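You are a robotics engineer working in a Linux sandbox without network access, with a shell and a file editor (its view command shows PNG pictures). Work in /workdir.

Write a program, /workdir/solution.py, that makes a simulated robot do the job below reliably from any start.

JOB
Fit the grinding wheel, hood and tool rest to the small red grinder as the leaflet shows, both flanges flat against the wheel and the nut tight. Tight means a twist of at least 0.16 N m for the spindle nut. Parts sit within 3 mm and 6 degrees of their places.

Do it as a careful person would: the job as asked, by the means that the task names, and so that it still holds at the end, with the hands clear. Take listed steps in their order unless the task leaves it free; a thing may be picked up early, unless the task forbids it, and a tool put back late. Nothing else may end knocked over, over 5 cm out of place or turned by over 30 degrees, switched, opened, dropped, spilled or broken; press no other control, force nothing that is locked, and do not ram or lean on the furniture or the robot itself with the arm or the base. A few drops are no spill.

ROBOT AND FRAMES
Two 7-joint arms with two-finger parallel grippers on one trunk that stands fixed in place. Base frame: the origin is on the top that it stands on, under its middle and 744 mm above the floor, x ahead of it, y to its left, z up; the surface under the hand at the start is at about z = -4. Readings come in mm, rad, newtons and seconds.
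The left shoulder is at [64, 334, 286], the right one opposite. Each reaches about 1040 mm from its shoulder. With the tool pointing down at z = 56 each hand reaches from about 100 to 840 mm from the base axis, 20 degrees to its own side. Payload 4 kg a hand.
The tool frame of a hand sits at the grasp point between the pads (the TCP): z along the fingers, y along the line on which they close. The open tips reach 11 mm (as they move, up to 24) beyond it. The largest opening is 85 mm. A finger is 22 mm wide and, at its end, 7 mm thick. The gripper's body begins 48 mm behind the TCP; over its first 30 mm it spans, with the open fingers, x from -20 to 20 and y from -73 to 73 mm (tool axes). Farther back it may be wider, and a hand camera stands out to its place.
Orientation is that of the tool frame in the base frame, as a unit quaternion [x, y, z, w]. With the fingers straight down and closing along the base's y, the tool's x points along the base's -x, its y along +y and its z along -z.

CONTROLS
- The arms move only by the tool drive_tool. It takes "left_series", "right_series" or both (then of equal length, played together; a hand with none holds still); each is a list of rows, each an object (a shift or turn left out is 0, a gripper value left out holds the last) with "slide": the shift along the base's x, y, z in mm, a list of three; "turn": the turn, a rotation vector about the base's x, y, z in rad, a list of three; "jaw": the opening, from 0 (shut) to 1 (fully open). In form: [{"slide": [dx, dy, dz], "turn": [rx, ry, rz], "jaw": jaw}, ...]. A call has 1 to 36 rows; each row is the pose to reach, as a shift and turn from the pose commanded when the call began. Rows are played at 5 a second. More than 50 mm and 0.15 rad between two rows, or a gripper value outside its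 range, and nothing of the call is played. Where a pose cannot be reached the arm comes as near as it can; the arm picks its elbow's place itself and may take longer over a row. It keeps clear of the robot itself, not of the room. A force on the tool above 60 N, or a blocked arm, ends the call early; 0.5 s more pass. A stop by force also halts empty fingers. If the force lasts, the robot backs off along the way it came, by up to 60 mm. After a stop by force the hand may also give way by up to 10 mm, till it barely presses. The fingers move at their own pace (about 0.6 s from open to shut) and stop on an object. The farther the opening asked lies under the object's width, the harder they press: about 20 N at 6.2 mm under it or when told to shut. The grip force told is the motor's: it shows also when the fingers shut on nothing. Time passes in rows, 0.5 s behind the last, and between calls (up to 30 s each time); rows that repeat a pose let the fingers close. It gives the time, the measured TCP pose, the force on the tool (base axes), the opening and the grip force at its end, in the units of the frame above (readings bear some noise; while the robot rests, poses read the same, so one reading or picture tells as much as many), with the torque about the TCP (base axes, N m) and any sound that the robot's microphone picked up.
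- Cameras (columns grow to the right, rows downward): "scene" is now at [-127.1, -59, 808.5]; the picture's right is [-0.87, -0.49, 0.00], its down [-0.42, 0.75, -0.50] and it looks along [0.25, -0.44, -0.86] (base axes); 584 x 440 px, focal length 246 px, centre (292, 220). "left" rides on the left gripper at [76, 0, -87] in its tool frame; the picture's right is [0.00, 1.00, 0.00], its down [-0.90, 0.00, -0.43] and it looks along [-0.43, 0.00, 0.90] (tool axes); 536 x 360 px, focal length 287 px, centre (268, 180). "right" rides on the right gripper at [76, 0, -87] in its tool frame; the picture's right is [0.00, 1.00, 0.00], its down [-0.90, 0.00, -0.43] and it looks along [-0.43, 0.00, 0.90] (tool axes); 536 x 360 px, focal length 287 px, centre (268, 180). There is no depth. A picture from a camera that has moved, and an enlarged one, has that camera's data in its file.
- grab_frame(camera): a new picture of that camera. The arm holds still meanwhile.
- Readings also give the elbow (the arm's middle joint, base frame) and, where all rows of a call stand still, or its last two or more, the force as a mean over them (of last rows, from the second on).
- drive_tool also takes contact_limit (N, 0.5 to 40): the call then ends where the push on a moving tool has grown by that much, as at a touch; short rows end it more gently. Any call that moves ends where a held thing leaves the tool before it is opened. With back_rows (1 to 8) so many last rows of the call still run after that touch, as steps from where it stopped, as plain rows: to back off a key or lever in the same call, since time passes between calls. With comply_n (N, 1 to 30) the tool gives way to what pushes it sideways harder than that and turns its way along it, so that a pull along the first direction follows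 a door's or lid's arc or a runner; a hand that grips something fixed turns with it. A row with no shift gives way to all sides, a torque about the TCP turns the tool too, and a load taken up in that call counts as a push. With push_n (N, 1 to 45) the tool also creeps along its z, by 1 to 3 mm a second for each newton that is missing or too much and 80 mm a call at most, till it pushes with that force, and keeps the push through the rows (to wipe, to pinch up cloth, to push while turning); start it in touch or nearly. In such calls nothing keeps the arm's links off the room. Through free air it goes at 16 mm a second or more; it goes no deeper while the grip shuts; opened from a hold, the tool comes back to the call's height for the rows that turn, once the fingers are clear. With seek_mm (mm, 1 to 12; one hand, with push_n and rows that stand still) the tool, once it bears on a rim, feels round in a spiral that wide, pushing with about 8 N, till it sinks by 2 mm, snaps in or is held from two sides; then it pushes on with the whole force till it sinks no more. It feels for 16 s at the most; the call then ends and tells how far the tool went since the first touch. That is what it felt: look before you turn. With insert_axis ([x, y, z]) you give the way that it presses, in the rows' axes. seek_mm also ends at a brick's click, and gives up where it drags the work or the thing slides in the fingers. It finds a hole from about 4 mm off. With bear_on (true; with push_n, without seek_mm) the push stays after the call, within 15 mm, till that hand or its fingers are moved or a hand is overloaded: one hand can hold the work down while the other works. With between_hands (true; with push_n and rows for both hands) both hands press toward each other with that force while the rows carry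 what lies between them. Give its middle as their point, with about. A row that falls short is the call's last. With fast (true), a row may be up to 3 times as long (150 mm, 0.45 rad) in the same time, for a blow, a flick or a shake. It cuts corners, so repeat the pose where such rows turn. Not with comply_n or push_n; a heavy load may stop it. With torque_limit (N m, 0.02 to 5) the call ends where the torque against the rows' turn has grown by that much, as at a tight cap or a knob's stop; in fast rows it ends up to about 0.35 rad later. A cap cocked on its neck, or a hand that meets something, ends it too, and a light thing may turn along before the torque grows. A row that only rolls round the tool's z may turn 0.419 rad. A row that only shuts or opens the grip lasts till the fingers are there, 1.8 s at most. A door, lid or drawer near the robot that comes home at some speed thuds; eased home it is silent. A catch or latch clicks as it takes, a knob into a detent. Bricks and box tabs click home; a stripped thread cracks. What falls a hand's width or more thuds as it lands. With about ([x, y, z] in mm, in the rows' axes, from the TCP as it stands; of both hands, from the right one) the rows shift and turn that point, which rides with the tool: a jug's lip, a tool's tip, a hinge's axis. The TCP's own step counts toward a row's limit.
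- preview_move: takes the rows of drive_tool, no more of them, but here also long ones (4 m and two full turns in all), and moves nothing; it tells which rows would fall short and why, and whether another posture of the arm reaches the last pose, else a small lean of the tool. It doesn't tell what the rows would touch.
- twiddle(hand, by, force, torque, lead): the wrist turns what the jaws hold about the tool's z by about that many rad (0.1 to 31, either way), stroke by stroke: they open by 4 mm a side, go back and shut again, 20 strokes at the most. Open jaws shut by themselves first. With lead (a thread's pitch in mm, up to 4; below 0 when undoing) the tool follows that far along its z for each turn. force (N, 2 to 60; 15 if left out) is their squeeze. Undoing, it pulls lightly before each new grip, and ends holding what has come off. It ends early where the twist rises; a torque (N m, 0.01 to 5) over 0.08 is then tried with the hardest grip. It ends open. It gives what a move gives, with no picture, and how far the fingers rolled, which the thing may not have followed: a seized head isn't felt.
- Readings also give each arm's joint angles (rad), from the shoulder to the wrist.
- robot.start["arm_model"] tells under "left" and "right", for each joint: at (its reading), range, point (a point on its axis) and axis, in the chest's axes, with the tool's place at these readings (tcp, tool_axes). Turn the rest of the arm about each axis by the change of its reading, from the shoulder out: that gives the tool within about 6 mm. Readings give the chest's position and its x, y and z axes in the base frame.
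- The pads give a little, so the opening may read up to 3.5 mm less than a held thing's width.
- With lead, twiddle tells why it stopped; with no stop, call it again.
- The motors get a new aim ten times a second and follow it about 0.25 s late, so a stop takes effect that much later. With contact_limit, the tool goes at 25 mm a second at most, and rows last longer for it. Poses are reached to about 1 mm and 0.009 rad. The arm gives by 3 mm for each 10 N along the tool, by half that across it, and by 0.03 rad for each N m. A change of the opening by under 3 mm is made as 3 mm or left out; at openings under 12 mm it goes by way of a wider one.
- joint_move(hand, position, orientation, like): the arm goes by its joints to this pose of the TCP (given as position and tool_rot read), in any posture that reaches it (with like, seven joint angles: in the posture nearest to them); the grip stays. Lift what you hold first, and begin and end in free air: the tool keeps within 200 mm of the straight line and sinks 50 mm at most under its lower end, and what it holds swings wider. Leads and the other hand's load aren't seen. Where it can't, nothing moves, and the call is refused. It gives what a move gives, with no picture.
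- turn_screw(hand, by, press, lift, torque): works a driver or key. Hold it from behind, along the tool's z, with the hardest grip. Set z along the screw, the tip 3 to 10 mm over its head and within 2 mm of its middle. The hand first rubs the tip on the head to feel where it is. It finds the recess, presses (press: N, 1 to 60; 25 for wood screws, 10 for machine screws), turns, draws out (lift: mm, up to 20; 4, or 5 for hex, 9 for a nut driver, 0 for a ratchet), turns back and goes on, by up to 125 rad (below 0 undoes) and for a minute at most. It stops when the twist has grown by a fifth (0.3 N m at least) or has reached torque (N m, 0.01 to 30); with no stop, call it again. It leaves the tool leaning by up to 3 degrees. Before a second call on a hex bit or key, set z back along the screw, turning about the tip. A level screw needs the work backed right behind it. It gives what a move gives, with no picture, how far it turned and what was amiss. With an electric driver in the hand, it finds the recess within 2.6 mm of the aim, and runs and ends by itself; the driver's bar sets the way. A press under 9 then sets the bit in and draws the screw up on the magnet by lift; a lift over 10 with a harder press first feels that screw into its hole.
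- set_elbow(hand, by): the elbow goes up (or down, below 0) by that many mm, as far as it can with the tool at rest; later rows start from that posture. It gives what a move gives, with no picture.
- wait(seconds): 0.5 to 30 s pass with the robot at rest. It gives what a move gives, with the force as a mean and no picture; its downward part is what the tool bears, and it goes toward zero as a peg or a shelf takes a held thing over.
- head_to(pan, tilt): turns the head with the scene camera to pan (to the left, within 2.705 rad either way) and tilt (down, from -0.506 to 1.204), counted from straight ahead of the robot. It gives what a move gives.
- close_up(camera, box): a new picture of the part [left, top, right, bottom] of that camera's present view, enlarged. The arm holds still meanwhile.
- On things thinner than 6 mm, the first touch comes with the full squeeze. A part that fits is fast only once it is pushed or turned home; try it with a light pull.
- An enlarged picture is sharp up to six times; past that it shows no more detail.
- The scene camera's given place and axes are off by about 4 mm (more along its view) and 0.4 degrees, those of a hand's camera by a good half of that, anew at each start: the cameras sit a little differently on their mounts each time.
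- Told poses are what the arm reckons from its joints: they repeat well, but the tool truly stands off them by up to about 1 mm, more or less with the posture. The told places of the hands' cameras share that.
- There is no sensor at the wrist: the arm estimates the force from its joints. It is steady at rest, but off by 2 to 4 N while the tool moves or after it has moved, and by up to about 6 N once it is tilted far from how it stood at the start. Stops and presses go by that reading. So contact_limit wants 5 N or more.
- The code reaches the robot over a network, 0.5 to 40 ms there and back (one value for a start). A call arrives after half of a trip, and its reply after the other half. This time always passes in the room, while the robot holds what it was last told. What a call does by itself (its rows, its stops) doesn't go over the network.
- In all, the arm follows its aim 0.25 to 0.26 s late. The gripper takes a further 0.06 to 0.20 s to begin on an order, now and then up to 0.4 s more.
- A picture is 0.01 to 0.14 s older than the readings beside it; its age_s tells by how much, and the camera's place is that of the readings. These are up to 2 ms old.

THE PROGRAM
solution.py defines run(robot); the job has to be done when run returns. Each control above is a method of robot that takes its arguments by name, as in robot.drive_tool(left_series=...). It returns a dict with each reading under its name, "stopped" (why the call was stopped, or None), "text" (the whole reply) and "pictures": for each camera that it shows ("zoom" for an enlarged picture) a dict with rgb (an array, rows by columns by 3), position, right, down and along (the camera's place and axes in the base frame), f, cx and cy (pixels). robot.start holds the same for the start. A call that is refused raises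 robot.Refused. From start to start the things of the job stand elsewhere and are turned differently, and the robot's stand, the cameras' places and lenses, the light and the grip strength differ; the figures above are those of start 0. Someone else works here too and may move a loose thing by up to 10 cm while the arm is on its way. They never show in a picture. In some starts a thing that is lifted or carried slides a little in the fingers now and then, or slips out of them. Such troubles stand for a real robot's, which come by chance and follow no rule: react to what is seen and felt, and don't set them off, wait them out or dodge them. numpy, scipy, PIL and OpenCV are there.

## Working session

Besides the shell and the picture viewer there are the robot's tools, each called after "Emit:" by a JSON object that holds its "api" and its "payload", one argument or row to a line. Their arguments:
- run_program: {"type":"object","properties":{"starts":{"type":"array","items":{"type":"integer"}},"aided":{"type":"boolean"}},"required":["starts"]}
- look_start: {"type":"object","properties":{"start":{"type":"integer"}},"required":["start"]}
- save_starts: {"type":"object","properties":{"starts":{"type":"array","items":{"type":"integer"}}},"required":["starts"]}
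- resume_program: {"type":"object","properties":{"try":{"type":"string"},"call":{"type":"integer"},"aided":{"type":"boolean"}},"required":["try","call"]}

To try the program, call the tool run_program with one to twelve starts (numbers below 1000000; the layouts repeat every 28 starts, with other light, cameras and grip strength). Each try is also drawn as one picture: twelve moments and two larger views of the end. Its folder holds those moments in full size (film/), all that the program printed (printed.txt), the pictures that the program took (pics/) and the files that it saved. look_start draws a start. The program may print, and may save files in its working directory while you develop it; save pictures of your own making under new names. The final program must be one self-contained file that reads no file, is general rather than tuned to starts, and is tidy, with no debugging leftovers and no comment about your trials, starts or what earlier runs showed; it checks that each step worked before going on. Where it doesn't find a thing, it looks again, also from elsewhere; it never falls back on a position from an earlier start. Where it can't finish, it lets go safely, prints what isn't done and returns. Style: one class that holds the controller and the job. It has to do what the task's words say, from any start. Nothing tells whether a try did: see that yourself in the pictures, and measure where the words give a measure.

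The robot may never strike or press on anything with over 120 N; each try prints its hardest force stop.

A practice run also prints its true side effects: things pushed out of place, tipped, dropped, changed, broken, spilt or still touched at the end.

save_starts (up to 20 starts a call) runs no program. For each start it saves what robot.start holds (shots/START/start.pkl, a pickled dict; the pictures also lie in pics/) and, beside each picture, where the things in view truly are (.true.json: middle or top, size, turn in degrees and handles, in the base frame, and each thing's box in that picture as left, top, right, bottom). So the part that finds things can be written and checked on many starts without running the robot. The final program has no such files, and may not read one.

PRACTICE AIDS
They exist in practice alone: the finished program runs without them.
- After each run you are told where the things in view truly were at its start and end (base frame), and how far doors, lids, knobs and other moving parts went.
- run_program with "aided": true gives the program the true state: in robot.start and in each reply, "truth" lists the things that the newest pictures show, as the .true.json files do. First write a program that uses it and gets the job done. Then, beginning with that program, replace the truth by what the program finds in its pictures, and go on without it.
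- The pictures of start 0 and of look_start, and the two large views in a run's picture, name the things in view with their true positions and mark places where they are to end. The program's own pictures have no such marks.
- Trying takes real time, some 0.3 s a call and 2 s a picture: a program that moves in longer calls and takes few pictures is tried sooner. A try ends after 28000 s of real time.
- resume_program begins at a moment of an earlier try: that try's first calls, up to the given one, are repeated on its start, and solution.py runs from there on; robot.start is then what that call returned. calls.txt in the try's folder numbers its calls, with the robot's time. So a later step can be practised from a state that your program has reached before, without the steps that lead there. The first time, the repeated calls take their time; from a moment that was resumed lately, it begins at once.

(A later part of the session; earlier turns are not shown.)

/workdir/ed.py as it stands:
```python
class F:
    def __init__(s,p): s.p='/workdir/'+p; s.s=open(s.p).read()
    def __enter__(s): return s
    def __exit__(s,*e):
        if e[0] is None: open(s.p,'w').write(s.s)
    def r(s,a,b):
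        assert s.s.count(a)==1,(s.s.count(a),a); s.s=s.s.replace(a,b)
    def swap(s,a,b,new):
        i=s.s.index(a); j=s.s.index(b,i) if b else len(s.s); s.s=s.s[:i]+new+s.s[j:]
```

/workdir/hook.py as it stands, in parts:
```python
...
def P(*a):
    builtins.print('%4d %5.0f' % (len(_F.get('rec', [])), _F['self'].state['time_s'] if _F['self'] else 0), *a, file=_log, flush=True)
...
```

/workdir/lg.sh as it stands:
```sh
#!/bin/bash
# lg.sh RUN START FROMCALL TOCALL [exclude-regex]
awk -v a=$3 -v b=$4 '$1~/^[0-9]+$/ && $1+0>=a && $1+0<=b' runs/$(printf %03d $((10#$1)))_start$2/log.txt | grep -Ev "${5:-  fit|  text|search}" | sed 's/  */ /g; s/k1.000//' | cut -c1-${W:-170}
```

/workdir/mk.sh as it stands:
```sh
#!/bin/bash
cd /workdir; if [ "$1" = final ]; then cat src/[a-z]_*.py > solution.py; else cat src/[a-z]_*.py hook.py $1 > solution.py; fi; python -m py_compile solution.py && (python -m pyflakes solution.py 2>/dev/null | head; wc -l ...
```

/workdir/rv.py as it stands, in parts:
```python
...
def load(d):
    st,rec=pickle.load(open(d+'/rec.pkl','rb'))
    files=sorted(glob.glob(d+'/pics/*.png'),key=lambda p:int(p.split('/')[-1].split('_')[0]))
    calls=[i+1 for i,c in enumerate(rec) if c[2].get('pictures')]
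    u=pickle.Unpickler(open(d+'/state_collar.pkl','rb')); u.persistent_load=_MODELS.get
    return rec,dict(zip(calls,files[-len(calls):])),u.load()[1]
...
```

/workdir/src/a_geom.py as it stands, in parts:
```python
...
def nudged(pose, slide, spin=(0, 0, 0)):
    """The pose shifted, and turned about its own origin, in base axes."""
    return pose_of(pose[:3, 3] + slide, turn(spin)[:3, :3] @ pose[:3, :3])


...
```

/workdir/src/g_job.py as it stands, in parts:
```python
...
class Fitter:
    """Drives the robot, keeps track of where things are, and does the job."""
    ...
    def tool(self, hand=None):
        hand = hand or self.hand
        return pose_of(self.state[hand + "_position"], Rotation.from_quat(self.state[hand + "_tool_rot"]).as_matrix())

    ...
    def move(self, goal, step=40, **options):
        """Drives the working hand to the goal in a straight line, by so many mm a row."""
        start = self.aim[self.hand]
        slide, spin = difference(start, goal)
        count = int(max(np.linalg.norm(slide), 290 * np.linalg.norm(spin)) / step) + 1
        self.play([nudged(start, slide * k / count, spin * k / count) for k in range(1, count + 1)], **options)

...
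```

Emit:
{"api": "run_program", "payload": {
  "starts": [277,256,273,282],
  "aided": true
}}

```text
start 277: the program ran to its end; ended at 807 s after 567 calls; force stops 0; side effects: none; picture: runs/085_start277/film.png
truly, at the start (base frame, mm): spacer collar middle [435.0, -714.0, 12.0], turned -18.0 degrees; wheel flange middle [422.0, -754.0, 24.0], turned 162.0 degrees; reducing bush middle [408.0, -800.0, 10.0], turned -18.0 degrees; grinding wheel middle [363.0, -942.0, 63.0], turned -18.0 degrees; wheel flange middle [392.0, -849.0, 24.0], turned -18.0 degrees; tool rest middle [359.0, -262.0, 20.0], turned -61.0 degrees; wheel hood middle [399.0, -150.0, 62.0], turned -93.0 degrees; spindle nut middle [380.0, -890.0, 17.0], turned -18.0 degrees; burnt clutch shoe middle [379.0, -33.0, 1.0], turned -77.0 degrees; peg holder middle [457.0, -208.0, 8.0], turned -93.0 degrees; burnt clutch shoe middle [371.0, 42.0, 1.0], turned -84.0 degrees; relined clutch shoe middle [364.0, 115.0, 1.0], turned -97.0 degrees; relined clutch shoe middle [235.0, -50.0, 1.0], turned -88.0 degrees; relined clutch shoe middle [227.0, 25.0, 1.0], turned -79.0 degrees; knurled nut middle [366.0, 188.0, -3.0], turned -84.0 degrees; leaflet middle [544.0, 297.0, 133.0], turned -84.0 degrees
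truly, at the end (base frame, mm): spacer collar middle [330.0, -557.0, 90.0], turned 6.0 degrees; wheel flange middle [331.0, -569.0, 90.0], turned -173.0 degrees; grinding wheel middle [332.0, -582.0, 89.0], turned 7.0 degrees; wheel flange middle [334.0, -595.0, 90.0], turned 6.0 degrees; tool rest middle [251.0, -591.0, 65.0], turned -87.0 degrees; wheel hood middle [353.0, -580.0, 97.0], turned -84.0 degrees; spindle nut middle [335.0, -606.0, 90.0], turned 6.0 degrees; leaflet middle [610.0, -553.0, 133.0], turned -83.0 degrees; wheel rack middle [398.0, -833.0, 7.0], turned -107.0 degrees

start 256: the program ran to its end; ended at 748 s after 515 calls; force stops 0; side effects: none; picture: runs/085_start256/film.png
truly, at the start (base frame, mm): spacer collar middle [168.0, 2.0, 22.0], turned 28.0 degrees; wheel flange middle [189.0, -37.0, 34.0], turned -152.0 degrees; reducing bush middle [212.0, -80.0, 20.0], turned 28.0 degrees; grinding wheel middle [284.0, -215.0, 74.0], turned 28.0 degrees; wheel flange middle [237.0, -127.0, 34.0], turned 28.0 degrees; tool rest middle [310.0, 497.0, 30.0], turned -51.0 degrees; wheel hood middle [359.0, 450.0, 74.0], turned -89.0 degrees; spindle nut middle [258.0, -165.0, 27.0], turned 28.0 degrees; leaflet middle [527.0, 67.0, 142.0], turned -81.0 degrees; peg holder middle [423.0, 394.0, 17.0], turned -89.0 degrees; wheel rack middle [229.0, -111.0, 16.0], turned -62.0 degrees; burnt clutch shoe middle [385.0, 661.0, 10.0], turned -82.0 degrees
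truly, at the end (base frame, mm): spacer collar middle [288.0, 141.0, 102.0], turned 1.0 degrees; grinding wheel middle [288.0, 116.0, 101.0], turned 0.0 degrees; wheel flange middle [288.0, 102.0, 102.0], turned 0.0 degrees; tool rest middle [205.0, 115.0, 76.0], turned -89.0 degrees; wheel hood middle [309.0, 116.0, 109.0], turned -89.0 degrees; spindle nut middle [289.0, 90.0, 103.0], turned -179.0 degrees; leaflet middle [527.0, 67.0, 142.0], turned -81.0 degrees; wheel rack middle [229.0, -111.0, 16.0], turned -62.0 degrees; peg holder middle [423.0, 394.0, 17.0], turned -89.0 degrees

start 273: the program ran to its end; ended at 814 s after 552 calls; force stops 0; side effects: none; picture: runs/085_start273/film.png
truly, at the start (base frame, mm): spacer collar middle [125.0, 1.0, 12.0], turned 27.0 degrees; wheel flange middle [144.0, -36.0, 24.0], turned -153.0 degrees; reducing bush middle [165.0, -77.0, 10.0], turned 27.0 degrees; grinding wheel middle [231.0, -207.0, 61.0], turned 27.0 degrees; wheel flange middle [188.0, -123.0, 24.0], turned 27.0 degrees; tool rest middle [368.0, 430.0, 20.0], turned -74.0 degrees; spindle nut middle [207.0, -160.0, 17.0], turned 27.0 degrees; leaflet middle [604.0, 111.0, 130.0], turned -96.0 degrees; wheel rack middle [180.0, -108.0, 7.0], turned -63.0 degrees; peg holder middle [234.0, 501.0, 8.0], turned -71.0 degrees; burnt clutch shoe middle [425.0, 660.0, 1.0], turned 95.0 degrees; relined clutch shoe middle [281.0, 668.0, 1.0], turned -96.0 degrees
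truly, at the end (base frame, mm): spacer collar middle [299.0, 154.0, 88.0], turned -2.0 degrees; grinding wheel middle [298.0, 129.0, 88.0], turned -2.0 degrees; wheel flange middle [298.0, 116.0, 88.0], turned -2.0 degrees; tool rest middle [219.0, 133.0, 64.0], turned -92.0 degrees; wheel hood middle [318.0, 129.0, 95.0], turned -92.0 degrees; spindle nut middle [297.0, 105.0, 89.0], turned 178.0 degrees; leaflet middle [604.0, 111.0, 130.0], turned -96.0 degrees; wheel rack middle [180.0, -108.0, 7.0], turned -63.0 degrees

start 282: the program ran to its end; ended at 816 s after 580 calls; force stops 0; side effects: none; picture: runs/085_start282/film.png
truly, at the start (base frame, mm): spacer collar middle [265.0, -326.0, 18.0], turned 51.0 degrees; wheel flange middle [298.0, -352.0, 31.0], turned -129.0 degrees; reducing bush middle [334.0, -381.0, 17.0], turned 51.0 degrees; grinding wheel middle [449.0, -472.0, 68.0], turned 51.0 degrees; wheel flange middle [374.0, -413.0, 31.0], turned 51.0 degrees; tool rest middle [255.0, 76.0, 27.0], turned 19.0 degrees; wheel hood middle [8.0, 138.0, 68.0], turned -46.0 degrees; spindle nut middle [407.0, -439.0, 24.0], turned 51.0 degrees; leaflet middle [512.0, -132.0, 126.0], turned -55.0 degrees; wheel rack middle [361.0, -402.0, 13.0], turned -39.0 degrees
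truly, at the end (base frame, mm): spacer collar middle [245.0, -189.0, 95.0], turned 45.0 degrees; wheel flange middle [253.0, -197.0, 95.0], turned -135.0 degrees; grinding wheel middle [262.0, -206.0, 95.0], turned 45.0 degrees; wheel flange middle [271.0, -215.0, 95.0], turned 45.0 degrees; tool rest middle [206.0, -263.0, 71.0], turned -45.0 degrees; wheel hood middle [276.0, -192.0, 102.0], turned -45.0 degrees; spindle nut middle [279.0, -224.0, 96.0], turned -135.0 degrees; leaflet middle [512.0, -132.0, 126.0], turned -55.0 degrees; wheel rack middle [361.0, -402.0, 13.0], turned -39.0 degrees
```

```bash
cd /workdir && ./mk.sh final >/dev/null; for s in 277 256 273 282; do echo == $s; grep "FEEL 6" runs/085_start$s/log.txt; sed -n '/PLAN hood/,$p' runs/085_start$s/log.txt | grep "push\|FEEL\|PRINT\|OFF\|sight hood" | sed 's/  */ /g' | cut -c1-170; done
```

```text
== 277
  51    66 FEEL 6 -0.2 right size 0.996 [1. 0. 0.] 
 492 678 sight hood [ 377.1 -148.9 52.5] y-93.0 t3.0 k0.996 ERR [ 0.7 -0.1 1.4] true [399.0, -150.0, 62.0] yaw -93.0 tilt 3
 494 680 sight hood [ 376.9 -148.7 52.5] y-93.2 t3.2 k0.996 ERR [0.5 0. 1.5] true [399.0, -150.0, 62.0] yaw -93.0 tilt 3
 507 702 push False [ 0.2 -0.1 20.6] F [ 0.3 -1.6 10.7] ERR [0.2 0.2 5.3] true [354.0, -580.0, 115.0] yaw -83.0 tilt 7
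 513 711 push True [ 0.1 -0.8 -1.4] F [ 4.1 -1.3 10.1] ERR [ 1.2 -0.7 -1.6] true [356.0, -578.0, 100.0] yaw -84.0 tilt 2
 518 716 sight hood [ 331. -580.3 89.6] y-84.5 t2.0 k0.996 ERR [0.7 0. 3. ] true [353.0, -578.0, 97.0] yaw -84.0 tilt 3
 518 716 OFF hood 1.6 0.036 [-1.4 -0.5 -0.6]
 525 731 FEEL 15 -0.3 right size 0.996 [ 1. -0. -0.] ERR [ 1.6 -0.3 2.8] true [353.0, -579.0, 97.0] yaw -84.0 tilt 3
 547 781 push True [0.1 1.6 2. ] F [2.3 2. 1.4] ERR [ 0.5 -0.8 1.7] true [251.0, -590.0, 65.0] yaw -87.0 tilt 1
 552 786 OFF tool rest 0.9 0.018 [ 0.2 0.9 -0. ]
 559 791 sight hood [ 329.7 -581.8 89.8] y-84.1 t1.2 k0.996 ERR [-0.4 -0.4 3. ] true [353.0, -579.0, 97.0] yaw -84.0 tilt 3
 559 791 OFF hood 2.1 0.021 [ 0. -1.9 -0.3]
 566 806 FEEL 15 -0.4 right size 0.996 [ 1. -0. -0.] ERR [1.6 0.7 2.8] true [353.0, -580.0, 97.0] yaw -84.0 tilt 3
== 256
  55    64 FEEL 6 -1.1 left size 1.022 [1. 0. 0.] 
 430 610 sight hood [335.6 449.9 63. ] y-89.4 t2.5 k1.025 ERR [ 0. 0.1 -0. ] true [359.0, 450.0, 74.0] yaw -89.0 tilt 3
 432 612 sight hood [336. 449.9 63. ] y-89.5 t2.6 k1.025 ERR [ 0.4 0.1 -0. ] true [359.0, 450.0, 74.0] yaw -89.0 tilt 3
 445 634 push False [ 0.4 -0.1 20.4] F [-1.2 -2.4 11.5] ERR [-0.5 -0.3 4.7] true [311.0, 116.0, 128.0] yaw -89.0 tilt 7
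 451 642 push False [ 0.2 0.6 16.4] F [-2.2 -2. 10.8] ERR [-0.3 -0.1 -4.4] true [315.0, 118.0, 133.0] yaw -90.0 tilt 4
 457 650 push False [ 0.2 0.1 16.7] F [-2.2 -3.2 11.2] ERR [-0.4 0.3 -2.7] true [311.0, 119.0, 132.0] yaw -89.0 tilt 4
 463 659 push True [0.9 1.9 0.2] F [-0.7 1.6 7. ] ERR [ 0.6 -0.1 1.8] true [309.0, 117.0, 110.0] yaw -89.0 tilt 3
 468 664 sight hood [285.7 117.8 101. ] y-89.5 t1.0 k1.025 ERR [0.4 1.1 1.3] true [309.0, 117.0, 110.0] yaw -89.0 tilt 3
 468 664 OFF hood 2.2 0.018 [-1.5 -1.3 -1.2]
 475 679 FEEL 15 -0.3 left size 1.025 [ 1. -0. 0.] ERR [ 1.9 -0.4 2.1] true [309.0, 117.0, 110.0] yaw -89.0 tilt 3
 495 720 push True [-0.6 -0.2 0.4] F [ 1.3 3.8 -0.1] ERR [-0.4 0.1 -1.7] true [204.0, 115.0, 78.0] yaw -89.0 tilt 3
 500 724 OFF tool rest 0.9 0.005 [-0.4 0.9 -0. ]
 507 730 sight hood [285.7 117. 100.4] y-89.3 t1.1 k1.025 ERR [0.4 0.4 0.8] true [309.0, 117.0, 110.0] yaw -89.0 tilt 3
 507 730 OFF hood 2.1 0.020 [-0.7 -1.3 -1.7]
 514 747 FEEL 15 -0.4 left size 1.025 [ 1. -0. -0.] ERR [1.9 0.6 3.1] true [309.0, 116.0, 109.0] yaw -89.0 tilt 3
== 273
  56    65 FEEL 6 0.6 right size 0.973 [0.7 0.7 0. ] 
 464 676 sight hood [138.6 524.1 50.2] y-71.1 t2.9 k0.972 ERR [-0.5 -0.7 -0.3] true [160.0, 532.0, 61.0] yaw -71.0 tilt 2
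 466 677 sight hood [139. 524.6 50.3] y-71.0 t3.2 k0.972 ERR [-0.2 -0.2 -0. ] true [160.0, 532.0, 61.0] yaw -71.0 tilt 2
 480 703 push False [ 0.1 0.6 15.7] F [-0.8 -0.4 13.8] ERR [ -2.1 0.1 -11.1] true [322.0, 128.0, 125.0] yaw -93.0 tilt 4
 486 711 push False [ 0.5 0.7 22. ] F [-1.4 -1.7 12.3] ERR [-1.3 -1. -1. ] true [324.0, 130.0, 121.0] yaw -93.0 tilt 0
 492 718 push False [-0.1 0.2 21.9] F [-1.4 -2.3 13.4] ERR [-1.5 -0. -0.9] true [321.0, 132.0, 121.0] yaw -93.0 tilt 1
 498 727 push True [ 0.8 0.9 -0.1] F [-0.4 1.1 9.1] ERR [-1.2 -0.6 1.5] true [318.0, 129.0, 96.0] yaw -92.0 tilt 3
 503 731 sight hood [295.6 130.5 87.5] y-93.0 t2.1 k0.972 ERR [-0.1 0.4 1.8] true [318.0, 129.0, 96.0] yaw -92.0 tilt 3
 503 731 OFF hood 1.6 0.037 [-0.9 -0.9 -1. ]
 510 746 FEEL 15 -0.5 left size 0.972 [1. 0. 0.] ERR [ 1.1 -0.6 2.9] true [318.0, 129.0, 95.0] yaw -92.0 tilt 3
 531 786 push True [-0.4 -0.3 -0.4] F [-0.9 1.3 11.7] ERR [-1.9 0.3 -0.8] true [218.0, 133.0, 64.0] yaw -93.0 tilt 2
 536 790 OFF tool rest 2.2 0.003 [-0.3 2.2 -0. ]
 543 797 sight hood [294.4 130.4 87.2] y-92.6 t0.9 k0.972 ERR [-1.1 0.4 2. ] true [318.0, 129.0, 95.0] yaw -92.0 tilt 3
 543 797 OFF hood 2.6 0.016 [-0.8 -2.1 -1.3]
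 551 813 FEEL 15 -0.5 left size 0.972 [1. 0. 0.] ERR [ 1.1 -0.6 2.9] true [318.0, 129.0, 95.0] yaw -92.0 tilt 2
== 282
  50    77 FEEL 6 -0.9 right size 0.975 [1. 0. 0.] 
 492 677 sight hood [ -7.3 122.5 57.9] y-46.3 t2.3 k0.977 ERR [ 0.9 -0.1 0.3] true [8.0, 138.0, 68.0] yaw -46.0 tilt 3
 494 679 sight hood [ -7.3 122.6 58. ] y-46.2 t2.3 k0.977 ERR [0.8 0.1 0.4] true [8.0, 138.0, 68.0] yaw -46.0 tilt 3
 508 703 push False [-0.2 -0.1 19.2] F [ 2. -2.9 15.3] ERR [1.1 0.1 3. ] true [277.0, -191.0, 121.0] yaw -45.0 tilt 7
 514 710 push False [-0. 0.8 24.7] F [ 1.5 -1.9 13.6] ERR [ 0.9 -0. 3. ] true [281.0, -189.0, 127.0] yaw -45.0 tilt 1
 522 720 push True [ 1.1 -0.9 1.1] F [-0.4 -0.7 13.4] ERR [1.4 0.2 1.6] true [277.0, -189.0, 105.0] yaw -45.0 tilt 2
 527 724 sight hood [ 260. -206.1 95.2] y-45.5 t1.3 k0.977 ERR [1. 0.8 2.1] true [275.0, -191.0, 103.0] yaw -45.0 tilt 3
 527 724 OFF hood 2.4 0.024 [-2.1 -1. -0.1]
 534 739 FEEL 15 -0.3 right size 0.977 [ 1. -0. -0.] ERR [2.3 1.2 2.9] true [276.0, -192.0, 102.0] yaw -45.0 tilt 3
 560 789 push True [ 0.1 0.1 -0.7] F [-1.8 0.9 4.4] ERR [-0.2 0.4 -1.3] true [206.0, -264.0, 71.0] yaw -45.0 tilt 1
 565 793 OFF tool rest 0.5 0.003 [ 0.2 0.4 -0. ]
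 572 800 sight hood [ 260. -207.4 94.6] y-45.1 t1.3 k0.977 ERR [-0. 0.6 2.6] true [276.0, -192.0, 102.0] yaw -45.0 tilt 3
 572 800 OFF hood 2.4 0.023 [-1.2 -1.8 -0.8]
 579 814 FEEL 15 -0.2 left size 0.977 [ 1. -0. -0.] ERR [2.3 1.2 2.9] true [276.0, -192.0, 102.0] yaw -45.0 tilt 3
```

```bash
cd /workdir && python - <<'EOF'
from ed import F
with F('src/g_job.py') as f:
    f.r('PEG_TOP), 16, 15) > 3:','PEG_TOP), 16, 15) > 2:')
EOF
cat > tmp/wedge.py <<'EOF'
print = lambda *a: (P('PRINT', *a), builtins.print(*a) if 'not fitted' in str(a[0]) or 'twist' in str(a[0]) else 0)
_ins = Fitter.insert
def _ins2(s, name, goal):
    _ins(s, name, goal)
    if name == 'hood' and not _F.get('wedged'):
        _F['wedged'] = 1
        up = 4.5 if s.size > 1.01 else 6.5 if s.size > 0.985 else 9
        P('PRINT lifted', up)
        s.move(nudged(s.tool(), up * Z), step=2)
Fitter.insert = _ins2
EOF
./mk.sh tmp/wedge.py
```

```text
1973 solution.py
```

Emit:
{"api": "run_program", "payload": {
  "starts": [277,256,273],
  "aided": true
}}

```text
start 277: the program ran to its end; ended at 1052 s after 694 calls; force stops 0; side effects: none; picture: runs/086_start277/film.png
truly, at the start (base frame, mm): spacer collar middle [435.0, -714.0, 12.0], turned -18.0 degrees; wheel flange middle [422.0, -754.0, 24.0], turned 162.0 degrees; reducing bush middle [408.0, -800.0, 10.0], turned -18.0 degrees; grinding wheel middle [363.0, -942.0, 63.0], turned -18.0 degrees; wheel flange middle [392.0, -849.0, 24.0], turned -18.0 degrees; tool rest middle [359.0, -262.0, 20.0], turned -61.0 degrees; wheel hood middle [399.0, -150.0, 62.0], turned -93.0 degrees; spindle nut middle [380.0, -890.0, 17.0], turned -18.0 degrees; burnt clutch shoe middle [379.0, -33.0, 1.0], turned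 -77.0 degrees; peg holder middle [457.0, -208.0, 8.0], turned -93.0 degrees; burnt clutch shoe middle [371.0, 42.0, 1.0], turned -84.0 degrees; relined clutch shoe middle [364.0, 115.0, 1.0], turned -97.0 degrees; relined clutch shoe middle [235.0, -50.0, 1.0], turned -88.0 degrees; relined clutch shoe middle [227.0, 25.0, 1.0], turned -79.0 degrees; knurled nut middle [366.0, 188.0, -3.0], turned -84.0 degrees; leaflet middle [544.0, 297.0, 133.0], turned -84.0 degrees
truly, at the end (base frame, mm): spacer collar middle [330.0, -557.0, 90.0], turned 6.0 degrees; wheel flange middle [331.0, -569.0, 90.0], turned -174.0 degrees; grinding wheel middle [332.0, -582.0, 89.0], turned 6.0 degrees; tool rest middle [251.0, -591.0, 65.0], turned -84.0 degrees; wheel hood middle [353.0, -579.0, 97.0], turned -84.0 degrees; spindle nut middle [335.0, -606.0, 90.0], turned 6.0 degrees; leaflet middle [610.0, -553.0, 133.0], turned -83.0 degrees; wheel rack middle [398.0, -833.0, 7.0], turned -108.0 degrees

start 256: the program ran to its end; ended at 938 s after 666 calls; force stops 0; side effects: none; picture: runs/086_start256/film.png
truly, at the start (base frame, mm): spacer collar middle [168.0, 2.0, 22.0], turned 28.0 degrees; wheel flange middle [189.0, -37.0, 34.0], turned -152.0 degrees; reducing bush middle [212.0, -80.0, 20.0], turned 28.0 degrees; grinding wheel middle [284.0, -215.0, 74.0], turned 28.0 degrees; wheel flange middle [237.0, -127.0, 34.0], turned 28.0 degrees; tool rest middle [310.0, 497.0, 30.0], turned -51.0 degrees; wheel hood middle [359.0, 450.0, 74.0], turned -89.0 degrees; spindle nut middle [258.0, -165.0, 27.0], turned 28.0 degrees; leaflet middle [527.0, 67.0, 142.0], turned -81.0 degrees; peg holder middle [423.0, 394.0, 17.0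], turned -89.0 degrees; wheel rack middle [229.0, -111.0, 16.0], turned -62.0 degrees; burnt clutch shoe middle [385.0, 661.0, 10.0], turned -82.0 degrees
truly, at the end (base frame, mm): spacer collar middle [288.0, 141.0, 102.0], turned -11.0 degrees; grinding wheel middle [288.0, 116.0, 101.0], turned 0.0 degrees; wheel flange middle [288.0, 102.0, 102.0], turned 0.0 degrees; tool rest middle [205.0, 114.0, 76.0], turned -89.0 degrees; wheel hood middle [309.0, 116.0, 109.0], turned -89.0 degrees; spindle nut middle [289.0, 90.0, 103.0], turned -179.0 degrees; leaflet middle [540.0, 68.0, 142.0], turned -82.0 degrees; wheel rack middle [229.0, -111.0, 16.0], turned -62.0 degrees; peg holder middle [423.0, 394.0, 17.0], turned -89.0 degrees

start 273: the program ran to its end; ended at 842 s after 580 calls; force stops 0; side effects: none; picture: runs/086_start273/film.png
truly, at the start (base frame, mm): spacer collar middle [125.0, 1.0, 12.0], turned 27.0 degrees; wheel flange middle [144.0, -36.0, 24.0], turned -153.0 degrees; reducing bush middle [165.0, -77.0, 10.0], turned 27.0 degrees; grinding wheel middle [231.0, -207.0, 61.0], turned 27.0 degrees; wheel flange middle [188.0, -123.0, 24.0], turned 27.0 degrees; tool rest middle [368.0, 430.0, 20.0], turned -74.0 degrees; spindle nut middle [207.0, -160.0, 17.0], turned 27.0 degrees; leaflet middle [604.0, 111.0, 130.0], turned -96.0 degrees; wheel rack middle [180.0, -108.0, 7.0], turned -63.0 degrees; peg holder middle [234.0, 501.0, 8.0], turned -71.0 degrees; burnt clutch shoe middle [425.0, 660.0, 1.0], turned 95.0 degrees; relined clutch shoe middle [281.0, 668.0, 1.0], turned -96.0 degrees
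truly, at the end (base frame, mm): spacer collar middle [299.0, 154.0, 88.0], turned -2.0 degrees; grinding wheel middle [298.0, 129.0, 88.0], turned -2.0 degrees; wheel flange middle [297.0, 116.0, 88.0], turned -2.0 degrees; tool rest middle [219.0, 132.0, 64.0], turned -92.0 degrees; wheel hood middle [318.0, 129.0, 95.0], turned -92.0 degrees; spindle nut middle [297.0, 105.0, 89.0], turned 178.0 degrees; leaflet middle [604.0, 111.0, 130.0], turned -96.0 degrees; wheel rack middle [180.0, -108.0, 7.0], turned -63.0 degrees
```

```bash
cd /workdir && ./mk.sh final >/dev/null; for s in 277 256 273; do echo == $s; sed -n '/PLAN hood/,$p' runs/086_start$s/log.txt | grep "push\|FEEL\|PRINT\|OFF\|sight hood" | sed 's/  */ /g' | cut -c1-170; done
```

```text
== 277
 535 753 sight hood [ 377.2 -148.9 52. ] y-93.0 t3.0 k0.997 ERR [ 0.8 -0.1 0.9] true [399.0, -150.0, 62.0] yaw -93.0 tilt 3
 537 754 sight hood [ 376.9 -148.8 52. ] y-93.1 t3.2 k0.997 ERR [ 0.6 -0. 0.9] true [399.0, -150.0, 62.0] yaw -93.0 tilt 3
 550 778 push True [0.8 0.7 0.9] F [ 0.5 -1.1 10.9] ERR [ 0.6 -0.3 2.1] true [355.0, -580.0, 99.0] yaw -84.0 tilt 0
 550 778 PRINT lifted 6.5
 556 784 sight hood [ 330.4 -581.4 90.2] y-84.2 t3.0 k0.997 ERR [ 1. -0.1 1. ] true [352.0, -579.0, 100.0] yaw -84.0 tilt 3
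 556 784 OFF hood 2.2 0.052 [-0.5 -1.2 -0.1]
 563 799 FEEL 15 -0.4 right size 0.997 [ 1. 0. -0.] ERR [ 1.8 -0.4 2.9] true [353.0, -579.0, 97.0] yaw -84.0 tilt 3
 571 813 PRINT the tool rest is not where it should be
 652 1002 push True [ 0.3 1.1 -1. ] F [-0.5 1.5 11.1] ERR [ 0.5 0.6 -1.3] true [251.0, -591.0, 65.0] yaw -84.0 tilt 1
 657 1007 PRINT the tool rest is not where it should be
 679 1036 OFF tool rest 1.1 0.013 [ 0.8 0.7 -0. ]
 686 1041 sight hood [ 329.4 -582.3 88.7] y-84.1 t1.2 k0.997 ERR [-0.7 -0.9 1.8] true [353.0, -579.0, 97.0] yaw -84.0 tilt 3
 686 1041 OFF hood 2.8 0.020 [ 0.2 -2.3 -1.6]
 693 1051 FEEL 15 -0.4 right size 0.997 [-0. 1. -0.] ERR [ 1.8 -0.4 2.9] true [353.0, -579.0, 97.0] yaw -84.0 tilt 3
== 256
 598 840 sight hood [335.6 450.1 62.9] y-89.4 t2.4 k1.025 ERR [ 0.1 0.3 -0.2] true [359.0, 450.0, 74.0] yaw -89.0 tilt 3
 600 841 sight hood [335.7 449.8 62.9] y-89.5 t2.5 k1.025 ERR [ 0.1 -0.1 -0.2] true [359.0, 450.0, 74.0] yaw -89.0 tilt 3
 613 864 push True [ 0.1 -0.2 0.4] F [-1.1 -1.7 6.9] ERR [ 0.2 -0.7 3.2] true [310.0, 117.0, 110.0] yaw -89.0 tilt 2
 613 864 PRINT lifted 4.5
 619 870 sight hood [285.4 116.7 101. ] y-89.3 t1.6 k1.025 ERR [ 0. -0. 1.5] true [309.0, 117.0, 110.0] yaw -89.0 tilt 3
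 619 870 OFF hood 1.7 0.027 [-0.6 -1.2 -1.1]
 626 883 FEEL 15 -0.1 left size 1.025 [ 0. -1. -0.] ERR [ 1.5 -0.6 2. ] true [309.0, 117.0, 110.0] yaw -89.0 tilt 3
 646 918 push True [-0. 0. -0.8] F [-1.1 2.6 10.1] ERR [ 0.2 0.8 -1.9] true [204.0, 114.0, 77.0] yaw -90.0 tilt 2
 651 923 OFF tool rest 1.2 0.008 [ 0.8 0.9 -0. ]
 658 928 sight hood [285.6 116.6 100.4] y-89.2 t1.1 k1.025 ERR [0.3 0.1 0.8] true [309.0, 117.0, 110.0] yaw -89.0 tilt 3
 658 928 OFF hood 1.9 0.019 [-0.6 -1. -1.7]
 665 937 FEEL 15 -0.3 left size 1.025 [-0. -1. 0.] ERR [1.5 0.4 3. ] true [309.0, 116.0, 109.0] yaw -89.0 tilt 2
== 273
 508 726 sight hood [139.3 524.3 50. ] y-71.0 t3.1 k0.973 ERR [ 0.2 -0.5 -0.4] true [160.0, 532.0, 61.0] yaw -71.0 tilt 2
 510 727 sight hood [139.1 524.9 50.2] y-70.9 t3.3 k0.973 ERR [-0.1 0.1 -0.1] true [160.0, 532.0, 61.0] yaw -71.0 tilt 2
 524 753 push True [-0. 0.6 0.6] F [-2.4 -1.1 14.2] ERR [-0.1 0.2 0.2] true [320.0, 128.0, 98.0] yaw -93.0 tilt 0
 524 753 PRINT lifted 9
 530 760 sight hood [295.5 129. 88. ] y-92.5 t2.5 k0.973 ERR [-0.2 -0. 1.4] true [318.0, 128.0, 97.0] yaw -92.0 tilt 3
 530 760 OFF hood 1.7 0.044 [ 0.3 -1.1 -0.2]
 537 774 FEEL 15 0.0 left size 0.973 [1. 0. 0.] ERR [1.3 0.2 2.6] true [318.0, 128.0, 95.0] yaw -92.0 tilt 2
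 559 815 push True [0.2 0.7 0.4] F [-1.6 -0.4 14.5] ERR [-0.9 0.7 -0.3] true [218.0, 132.0, 64.0] yaw -92.0 tilt 2
 564 820 OFF tool rest 1.4 0.025 [ 0.1 1.4 -0. ]
 571 824 sight hood [294.8 129. 87. ] y-92.4 t0.8 k0.973 ERR [-0.7 0.1 1.7] true [318.0, 128.0, 95.0] yaw -92.0 tilt 2
 571 824 OFF hood 2.2 0.015 [ 0.3 -1.8 -1.2]
 579 840 FEEL 15 -0.2 left size 0.973 [1. 0. 0.] ERR [ 1.3 -0.8 2.6] true [318.0, 129.0, 95.0] yaw -92.0 tilt 3
```

```bash
cd /workdir && grep -n "PRINT\|leaflet\|text" runs/086_start256/log.txt | grep -v "  fit" | sed 's/  */ /g' | cut -c1-200 | head -30; python - <<'EOF'
import pickle
s,rec=pickle.load(open('/workdir/runs/086_start256/rec.pkl','rb'))
last=None
for i,(c,k,r) in enumerate(rec):
    for t in r.get('truth',[]):
        if t['name']=='leaflet' and abs(t['centre'][1]-67)<100 and t['centre']!=last:
            print(i+1,c,t['centre'],t['yaw']); last=t['centre']
EOF
./lg.sh 86 277 563 680 "  text|search|travel" | cut -c1-150 | head -70
```

```text
41: 23 26 note leaflet 0 [544.5 71.9 -4.5] y-81.3 t0.0 k1.085 ERR [17.5 4.9 -2.7] true [527.0, 67.0, 142.0] yaw -81.0 tilt 0
58: 54 63 text drive_tool ["stopped in row 6 (left hand): the force on the tool changed by as much as was asked; the commanded pose now lies on the row's line, as far along as the tool got"]
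115: 107 157 text drive_tool ['stopped in row 6 (left hand): the held thing left the tool; the commanded pose is now the measured one']
117: 107 157 PRINT the collar has slipped
139: 129 181 PRINT the collar is not where it should be
172: 158 216 text drive_tool ["stopped in row 2 (left hand): the force on the tool changed by as much as was asked; the commanded pose now lies on the row's line, as far along as the tool got"]
174: 158 216 PRINT the fingers do not get round the collar
207: 187 251 text drive_tool ["stopped in row 2 (left hand): the force on the tool changed by as much as was asked; the commanded pose now lies on the row's line, as far along as the tool got"]
209: 187 251 PRINT the fingers do not get round the collar
256: 247 327 text drive_tool ['stopped in row 8 (left hand): the held thing left the tool; the commanded pose is now the measured one']
258: 247 327 PRINT the inner flange has slipped
296: 308 421 text drive_tool ["stopped in row 22 (left hand): the force on the tool changed by as much as was asked; the commanded pose now lies on the row's line, as far along as the tool got"]
297: 310 441 text drive_tool ['the left tool went since the first touch: [-0.9, -0.2, -0.2]']
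301: 315 445 PRINT the bush is not where it should be
423: 613 864 PRINT lifted 4.5
429: 625 882 text drive_tool ["stopped in row 14 (left hand): the force on the tool changed by as much as was asked; the commanded pose now lies on the row's line, as far along as the tool got"]
451: 664 936 text drive_tool ["stopped in row 13 (left hand): the force on the tool changed by as much as was asked; the commanded pose now lies on the row's line, as far along as the tool got"]
1 drive_tool [527.0, 67.0, 142.0] -81.0
158 drive_tool [531.0, 67.0, 142.0] -82.0
160 drive_tool [535.0, 67.0, 142.0] -82.0
187 drive_tool [536.0, 67.0, 142.0] -82.0
189 drive_tool [540.0, 68.0, 142.0] -82.0
 563 799 FEEL 15 -0.4 right size 0.997 [ 1. 0. -0.] ERR [ 1.8 -0.4 2.9] true [353.0, -579.0, 97.0] yaw -84.0 tilt 3
 563 799 PLAN tool rest right final w48 c0.2 tips [ 0. 0. -15.] z [ 0. -0. -1.] x [0. 1. 0.] tilts 0 0
 569 812 fit 92 sight_tool rest share 0.55 174 [ 359.6 -262.3 42.4] y-60.9 t0.9 k0.997 f1336 score 0.55
 569 812 sight tool rest [ 359.6 -262.3 42.4] y-60.9 t0.9 k0.997 ERR [ 0.3 -0.5 -1.7] true [359.0, -262.0, 20.0] yaw -61.0 tilt 0
 571 813 fit 93 sight_tool rest share 0.09 191 [ 360.3 -266.2 42.4] y-53.7 t1.1 k0.997 f839 score 0.09
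 571 813 !! sight the tool rest is not where it should be 
 571 813 PRINT the tool rest is not where it should be
 578 822 jm right arrive [ 324.4 -283.1 351.7] [-0. -0.3 0. 2. 0.2 1.1 -0.6] [-0.1 -0.3 -0. 2. 0.2 1.1 -0.6]
 581 822 fit 94 close_tool rest share 0.23 189 [ 409.6 -255. 15.3] y-92.9 t82.7 k0.997 f1323 res 0.21 ERR [100.8 -7.9 9.3] true [285.0, -246.0, 3.0] y
 582 822 fit 95 close_tool rest share 0.51 163 [ 445.6 -147.1 4.8] y175.4 t17.9 k0.997 f1348 res 0.38 ERR [163.9 105.5 -21. ] true [285.0, -246.0, 3.0
 583 822 fit 96 close_tool rest share 0.70 246 [ 259.7 -254.6 -16.9] y-66.5 t74.1 k0.997 f1358 res 0.71 ERR [ -4.3 1. -26.5] true [285.0, -246.0, 3.0]
 584 822 fit 97 close_tool rest share 0.58 164 [ 479.2 -267.9 -30.9] y176.8 t22.8 k0.997 f1340 res 0.77 ERR [201.4 -16. -56.1] true [285.0, -246.0, 3.
 585 822 fit 98 close_tool rest share 0.52 167 [ 428.9 -170.2 40.4] y-87.0 t40.4 k0.997 f1384 res 0.59 ERR [148.1 90.8 19.1] true [285.0, -246.0, 3.0]
 586 822 fit 99 close_tool rest share 0.52 162 [ 428. -170.3 46.6] y-90.8 t18.8 k0.997 f1414 res 0.59 ERR [146.7 82.5 20.9] true [285.0, -246.0, 3.0] 
 592 843 fit 100 close_tool rest share 0.39 166 [ 467.6 -272. -20.6] y91.9 t14.7 k0.997 f737 res 0.28 ERR [177.9 -29.9 -46.9] true [285.0, -246.0, 3.0
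 592 843 fit 101 second_look_tool rest share 0.23 369 [ 478.8 -258.3 1.2] y-93.0 t1.3 k0.997 f737 min 0.21 ERR [193.5 -12.7 -25.8] true [285.0, -246.0
 598 851 fit 102 close_tool rest share 0.61 251 [ 265.2 -257.4 5.7] y-66.2 t74.2 k0.997 f727 res 0.82 ERR [ 1.4 -2.1 -3.8] true [285.0, -246.0, 3.0] y
 598 851 fit 103 second_look_tool rest share 0.36 515 [ 264. -256. 8.] y-65.8 t74.9 k0.997 f727 min 0.64 ERR [ 0.2 -0.5 -1.2] true [285.0, -246.0, 3.0
 598 851 note tool rest [ 264. -256. 8.] y-65.8 t74.9 k0.997 ERR [ 0.2 -0.5 -1.2] true [285.0, -246.0, 3.0] yaw -66.0 tilt 76
 598 851 PLAN tool rest left REGRASP [ 322.9 -170.4 43.4] y90.0 t0.0  w48 c0.2 tips [ -0. -10.6 -6.8] z [-0. -1. -0.3] x [-0. -0.3 1. ] tilts 0 75
 603 894 jm right fold [ 172.2 -672.5 850.5] [-1.3 0. 0. 0.3 0. 1.8 0. ] [-0.8 -0. -0.5 0.3 -0. 1.8 0. ]
 604 898 jm left fold [308.8 69.4 405.7] [-0.8 0.1 0. 1.4 -0. 1.6 -0. ] [-0.8 0.1 -0. 1.4 0. 1.6 -0. ]
 609 904 fit 104 sight_tool rest share 0.66 210 [ 265.2 -255.4 7.5] y-65.8 t74.2 k0.997 f1031 score 0.66
 609 904 sight tool rest [ 265.2 -255.4 7.5] y-65.8 t74.2 k0.997 ERR [ 1.3 0.1 -2.1] true [285.0, -246.0, 3.0] yaw -66.0 tilt 76
 611 906 fit 105 sight_tool rest share 0.63 205 [ 265.6 -255.3 7.6] y-65.8 t73.4 k0.997 f746 score 0.63
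 611 906 sight tool rest [ 265.6 -255.3 7.6] y-65.8 t73.4 k0.997 ERR [ 1.6 0.1 -2.3] true [285.0, -246.0, 3.0] yaw -66.0 tilt 76
 625 945 PLAN tool rest right final w48 c0.0 tips [ 0. 4.4 -20.4] z [-0. 0.3 -1. ] x [-0. -1. -0.3] tilts 15 15
 630 955 jm left fold [308.9 69.3 850.5] [-0.8 0. 0. 0.3 0. 1.8 0. ] [-0.6 -0. -0.2 0.3 -0. 1.8 0. ]
 631 958 jm right fold [ 172.1 -672.4 405.7] [-1.3 0.1 0. 1.4 -0. 1.6 0. ] [-1.2 0.1 -0. 1.4 0. 1.6 -0. ]
 636 966 fit 106 sight_tool rest share 0.61 171 [ 318.8 -170.4 42.1] y90.2 t0.8 k0.997 f1191 score 0.61
 636 966 sight tool rest [ 318.8 -170.4 42.1] y90.2 t0.8 k0.997 ERR [-0.8 -0.3 -1.9] true [320.0, -170.0, 20.0] yaw 90.0 tilt 0
 638 968 fit 107 sight_tool rest share 0.63 175 [ 318.4 -170.7 42.8] y90.1 t1.1 k0.997 f768 score 0.63
 638 968 sight tool rest [ 318.4 -170.7 42.8] y90.1 t1.1 k0.997 ERR [-1.2 -0.7 -1.2] true [320.0, -170.0, 20.0] yaw 90.0 tilt 0
 649 995 fit 108 measure_held_tool rest share 0.42 165 [ 248.8 -589.5 136.1] y-83.9 t0.1 k0.997 f487 score 1.40
 649 995 held tool rest [-0.7 0.4 0.4] ERR [ 0.8 0.6 -0.9] true [248.0, -590.0, 113.0] yaw -84.0 tilt 1 G [ 329.2 -549.7 90.2] y-83.9 t0.0 k0.997
 652 1002 push True [ 0.3 1.1 -1. ] F [-0.5 1.5 11.1] ERR [ 0.5 0.6 -1.3] true [251.0, -591.0, 65.0] yaw -84.0 tilt 1
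 657 1007 fit 109 sight_tool rest share 0.39 146 [ 252.4 -590.4 88.7] y-83.9 t0.0 k0.997 f768 score 0.39
 657 1007 !! sight the tool rest is not where it should be 
 657 1007 PRINT the tool rest is not where it should be
 666 1014 fit 110 close_tool rest share 0.73 182 [ 251.5 -590.2 84.2] y-83.6 t1.9 k0.997 f1200 res 0.88 ERR [-0.2 1.3 -4.8] true [251.0, -591.0, 65.0]
 667 1014 fit 111 close_tool rest share 0.52 162 [ 90.2 -391. 41.7] y0.1 t24.9 k0.997 f1395 res 0.43 ERR [-161.3 210.1 -45.1] true [251.0, -591.0, 65.
 668 1014 fit 112 close_tool rest share 0.63 182 [ 251.4 -590.2 84.4] y-83.7 t2.1 k0.997 f1323 res 0.89 ERR [-0.4 1.2 -4.6] true [251.0, -591.0, 65.0]
 669 1014 fit 113 close_tool rest share 0.65 164 [ 274.1 -586.4 30.7] y96.4 t21.7 k0.997 f1376 res 0.62 ERR [ 31.9 6.1 -56.6] true [251.0, -591.0, 65.
 670 1014 fit 114 close_tool rest share 0.70 182 [ 251.6 -590.2 83.8] y-83.6 t2.0 k0.997 f1348 res 0.90 ERR [-0. 1.4 -5.2] true [251.0, -591.0, 65.0] 
 671 1014 fit 115 close_tool rest share 0.65 164 [ 317.6 -591.2 23.8] y-174.8 t21.7 k0.997 f1384 res 0.74 ERR [ 75.4 0.3 -63.6] true [251.0, -591.0, 6
 677 1033 fit 116 close_tool rest share 0.71 189 [ 251.2 -590.5 89.3] y-83.4 t6.2 k0.997 f748 res 0.92 ERR [-2. -1. 0.4] true [251.0, -591.0, 65.0] ya
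 677 1033 fit 117 second_look_tool rest share 0.58 353 [ 250.4 -590.3 87. ] y-84.0 t2.9 k0.997 f748 min 0.88 ERR [-1.7 0.2 -2. ] true [251.0, -591.0, 
 677 1033 note tool rest [ 250.3 -590.4 86.9] y-84.0 t0.0 k0.997 ERR [-0.7 0.6 -2.1] true [251.0, -591.0, 65.0] yaw -84.0 tilt 0
 679 1036 fit 118 sight_tool rest share 0.48 189 [ 251.2 -591. 88.7] y-83.1 t0.0 k0.997 f1002 score 0.48
 679 1036 sight tool rest [ 251.2 -591. 88.7] y-83.1 t0.0 k0.997 ERR [ 0.2 0. -0.3] true [251.0, -591.0, 65.0] yaw -84.0 tilt 0
 679 1036 OFF tool rest 1.1 0.013 [ 0.8 0.7 -0. ]
 679 1036 note tool rest [ 250.3 -590.3 88.7] y-83.9 t0.0 k0.997 ERR [-0.7 0.7 -0.3] true [251.0, -591.0, 65.0] yaw -84.0 tilt 0
```

```bash
cd /workdir && ./mk.sh final && cp solution.py old/solution_087.py && cp -r src old/src_ctx14 && awk 'length>120' solution.py | wc -l; grep -c "dev hook" solution.py
```

```text
1832 solution.py
0
0
```

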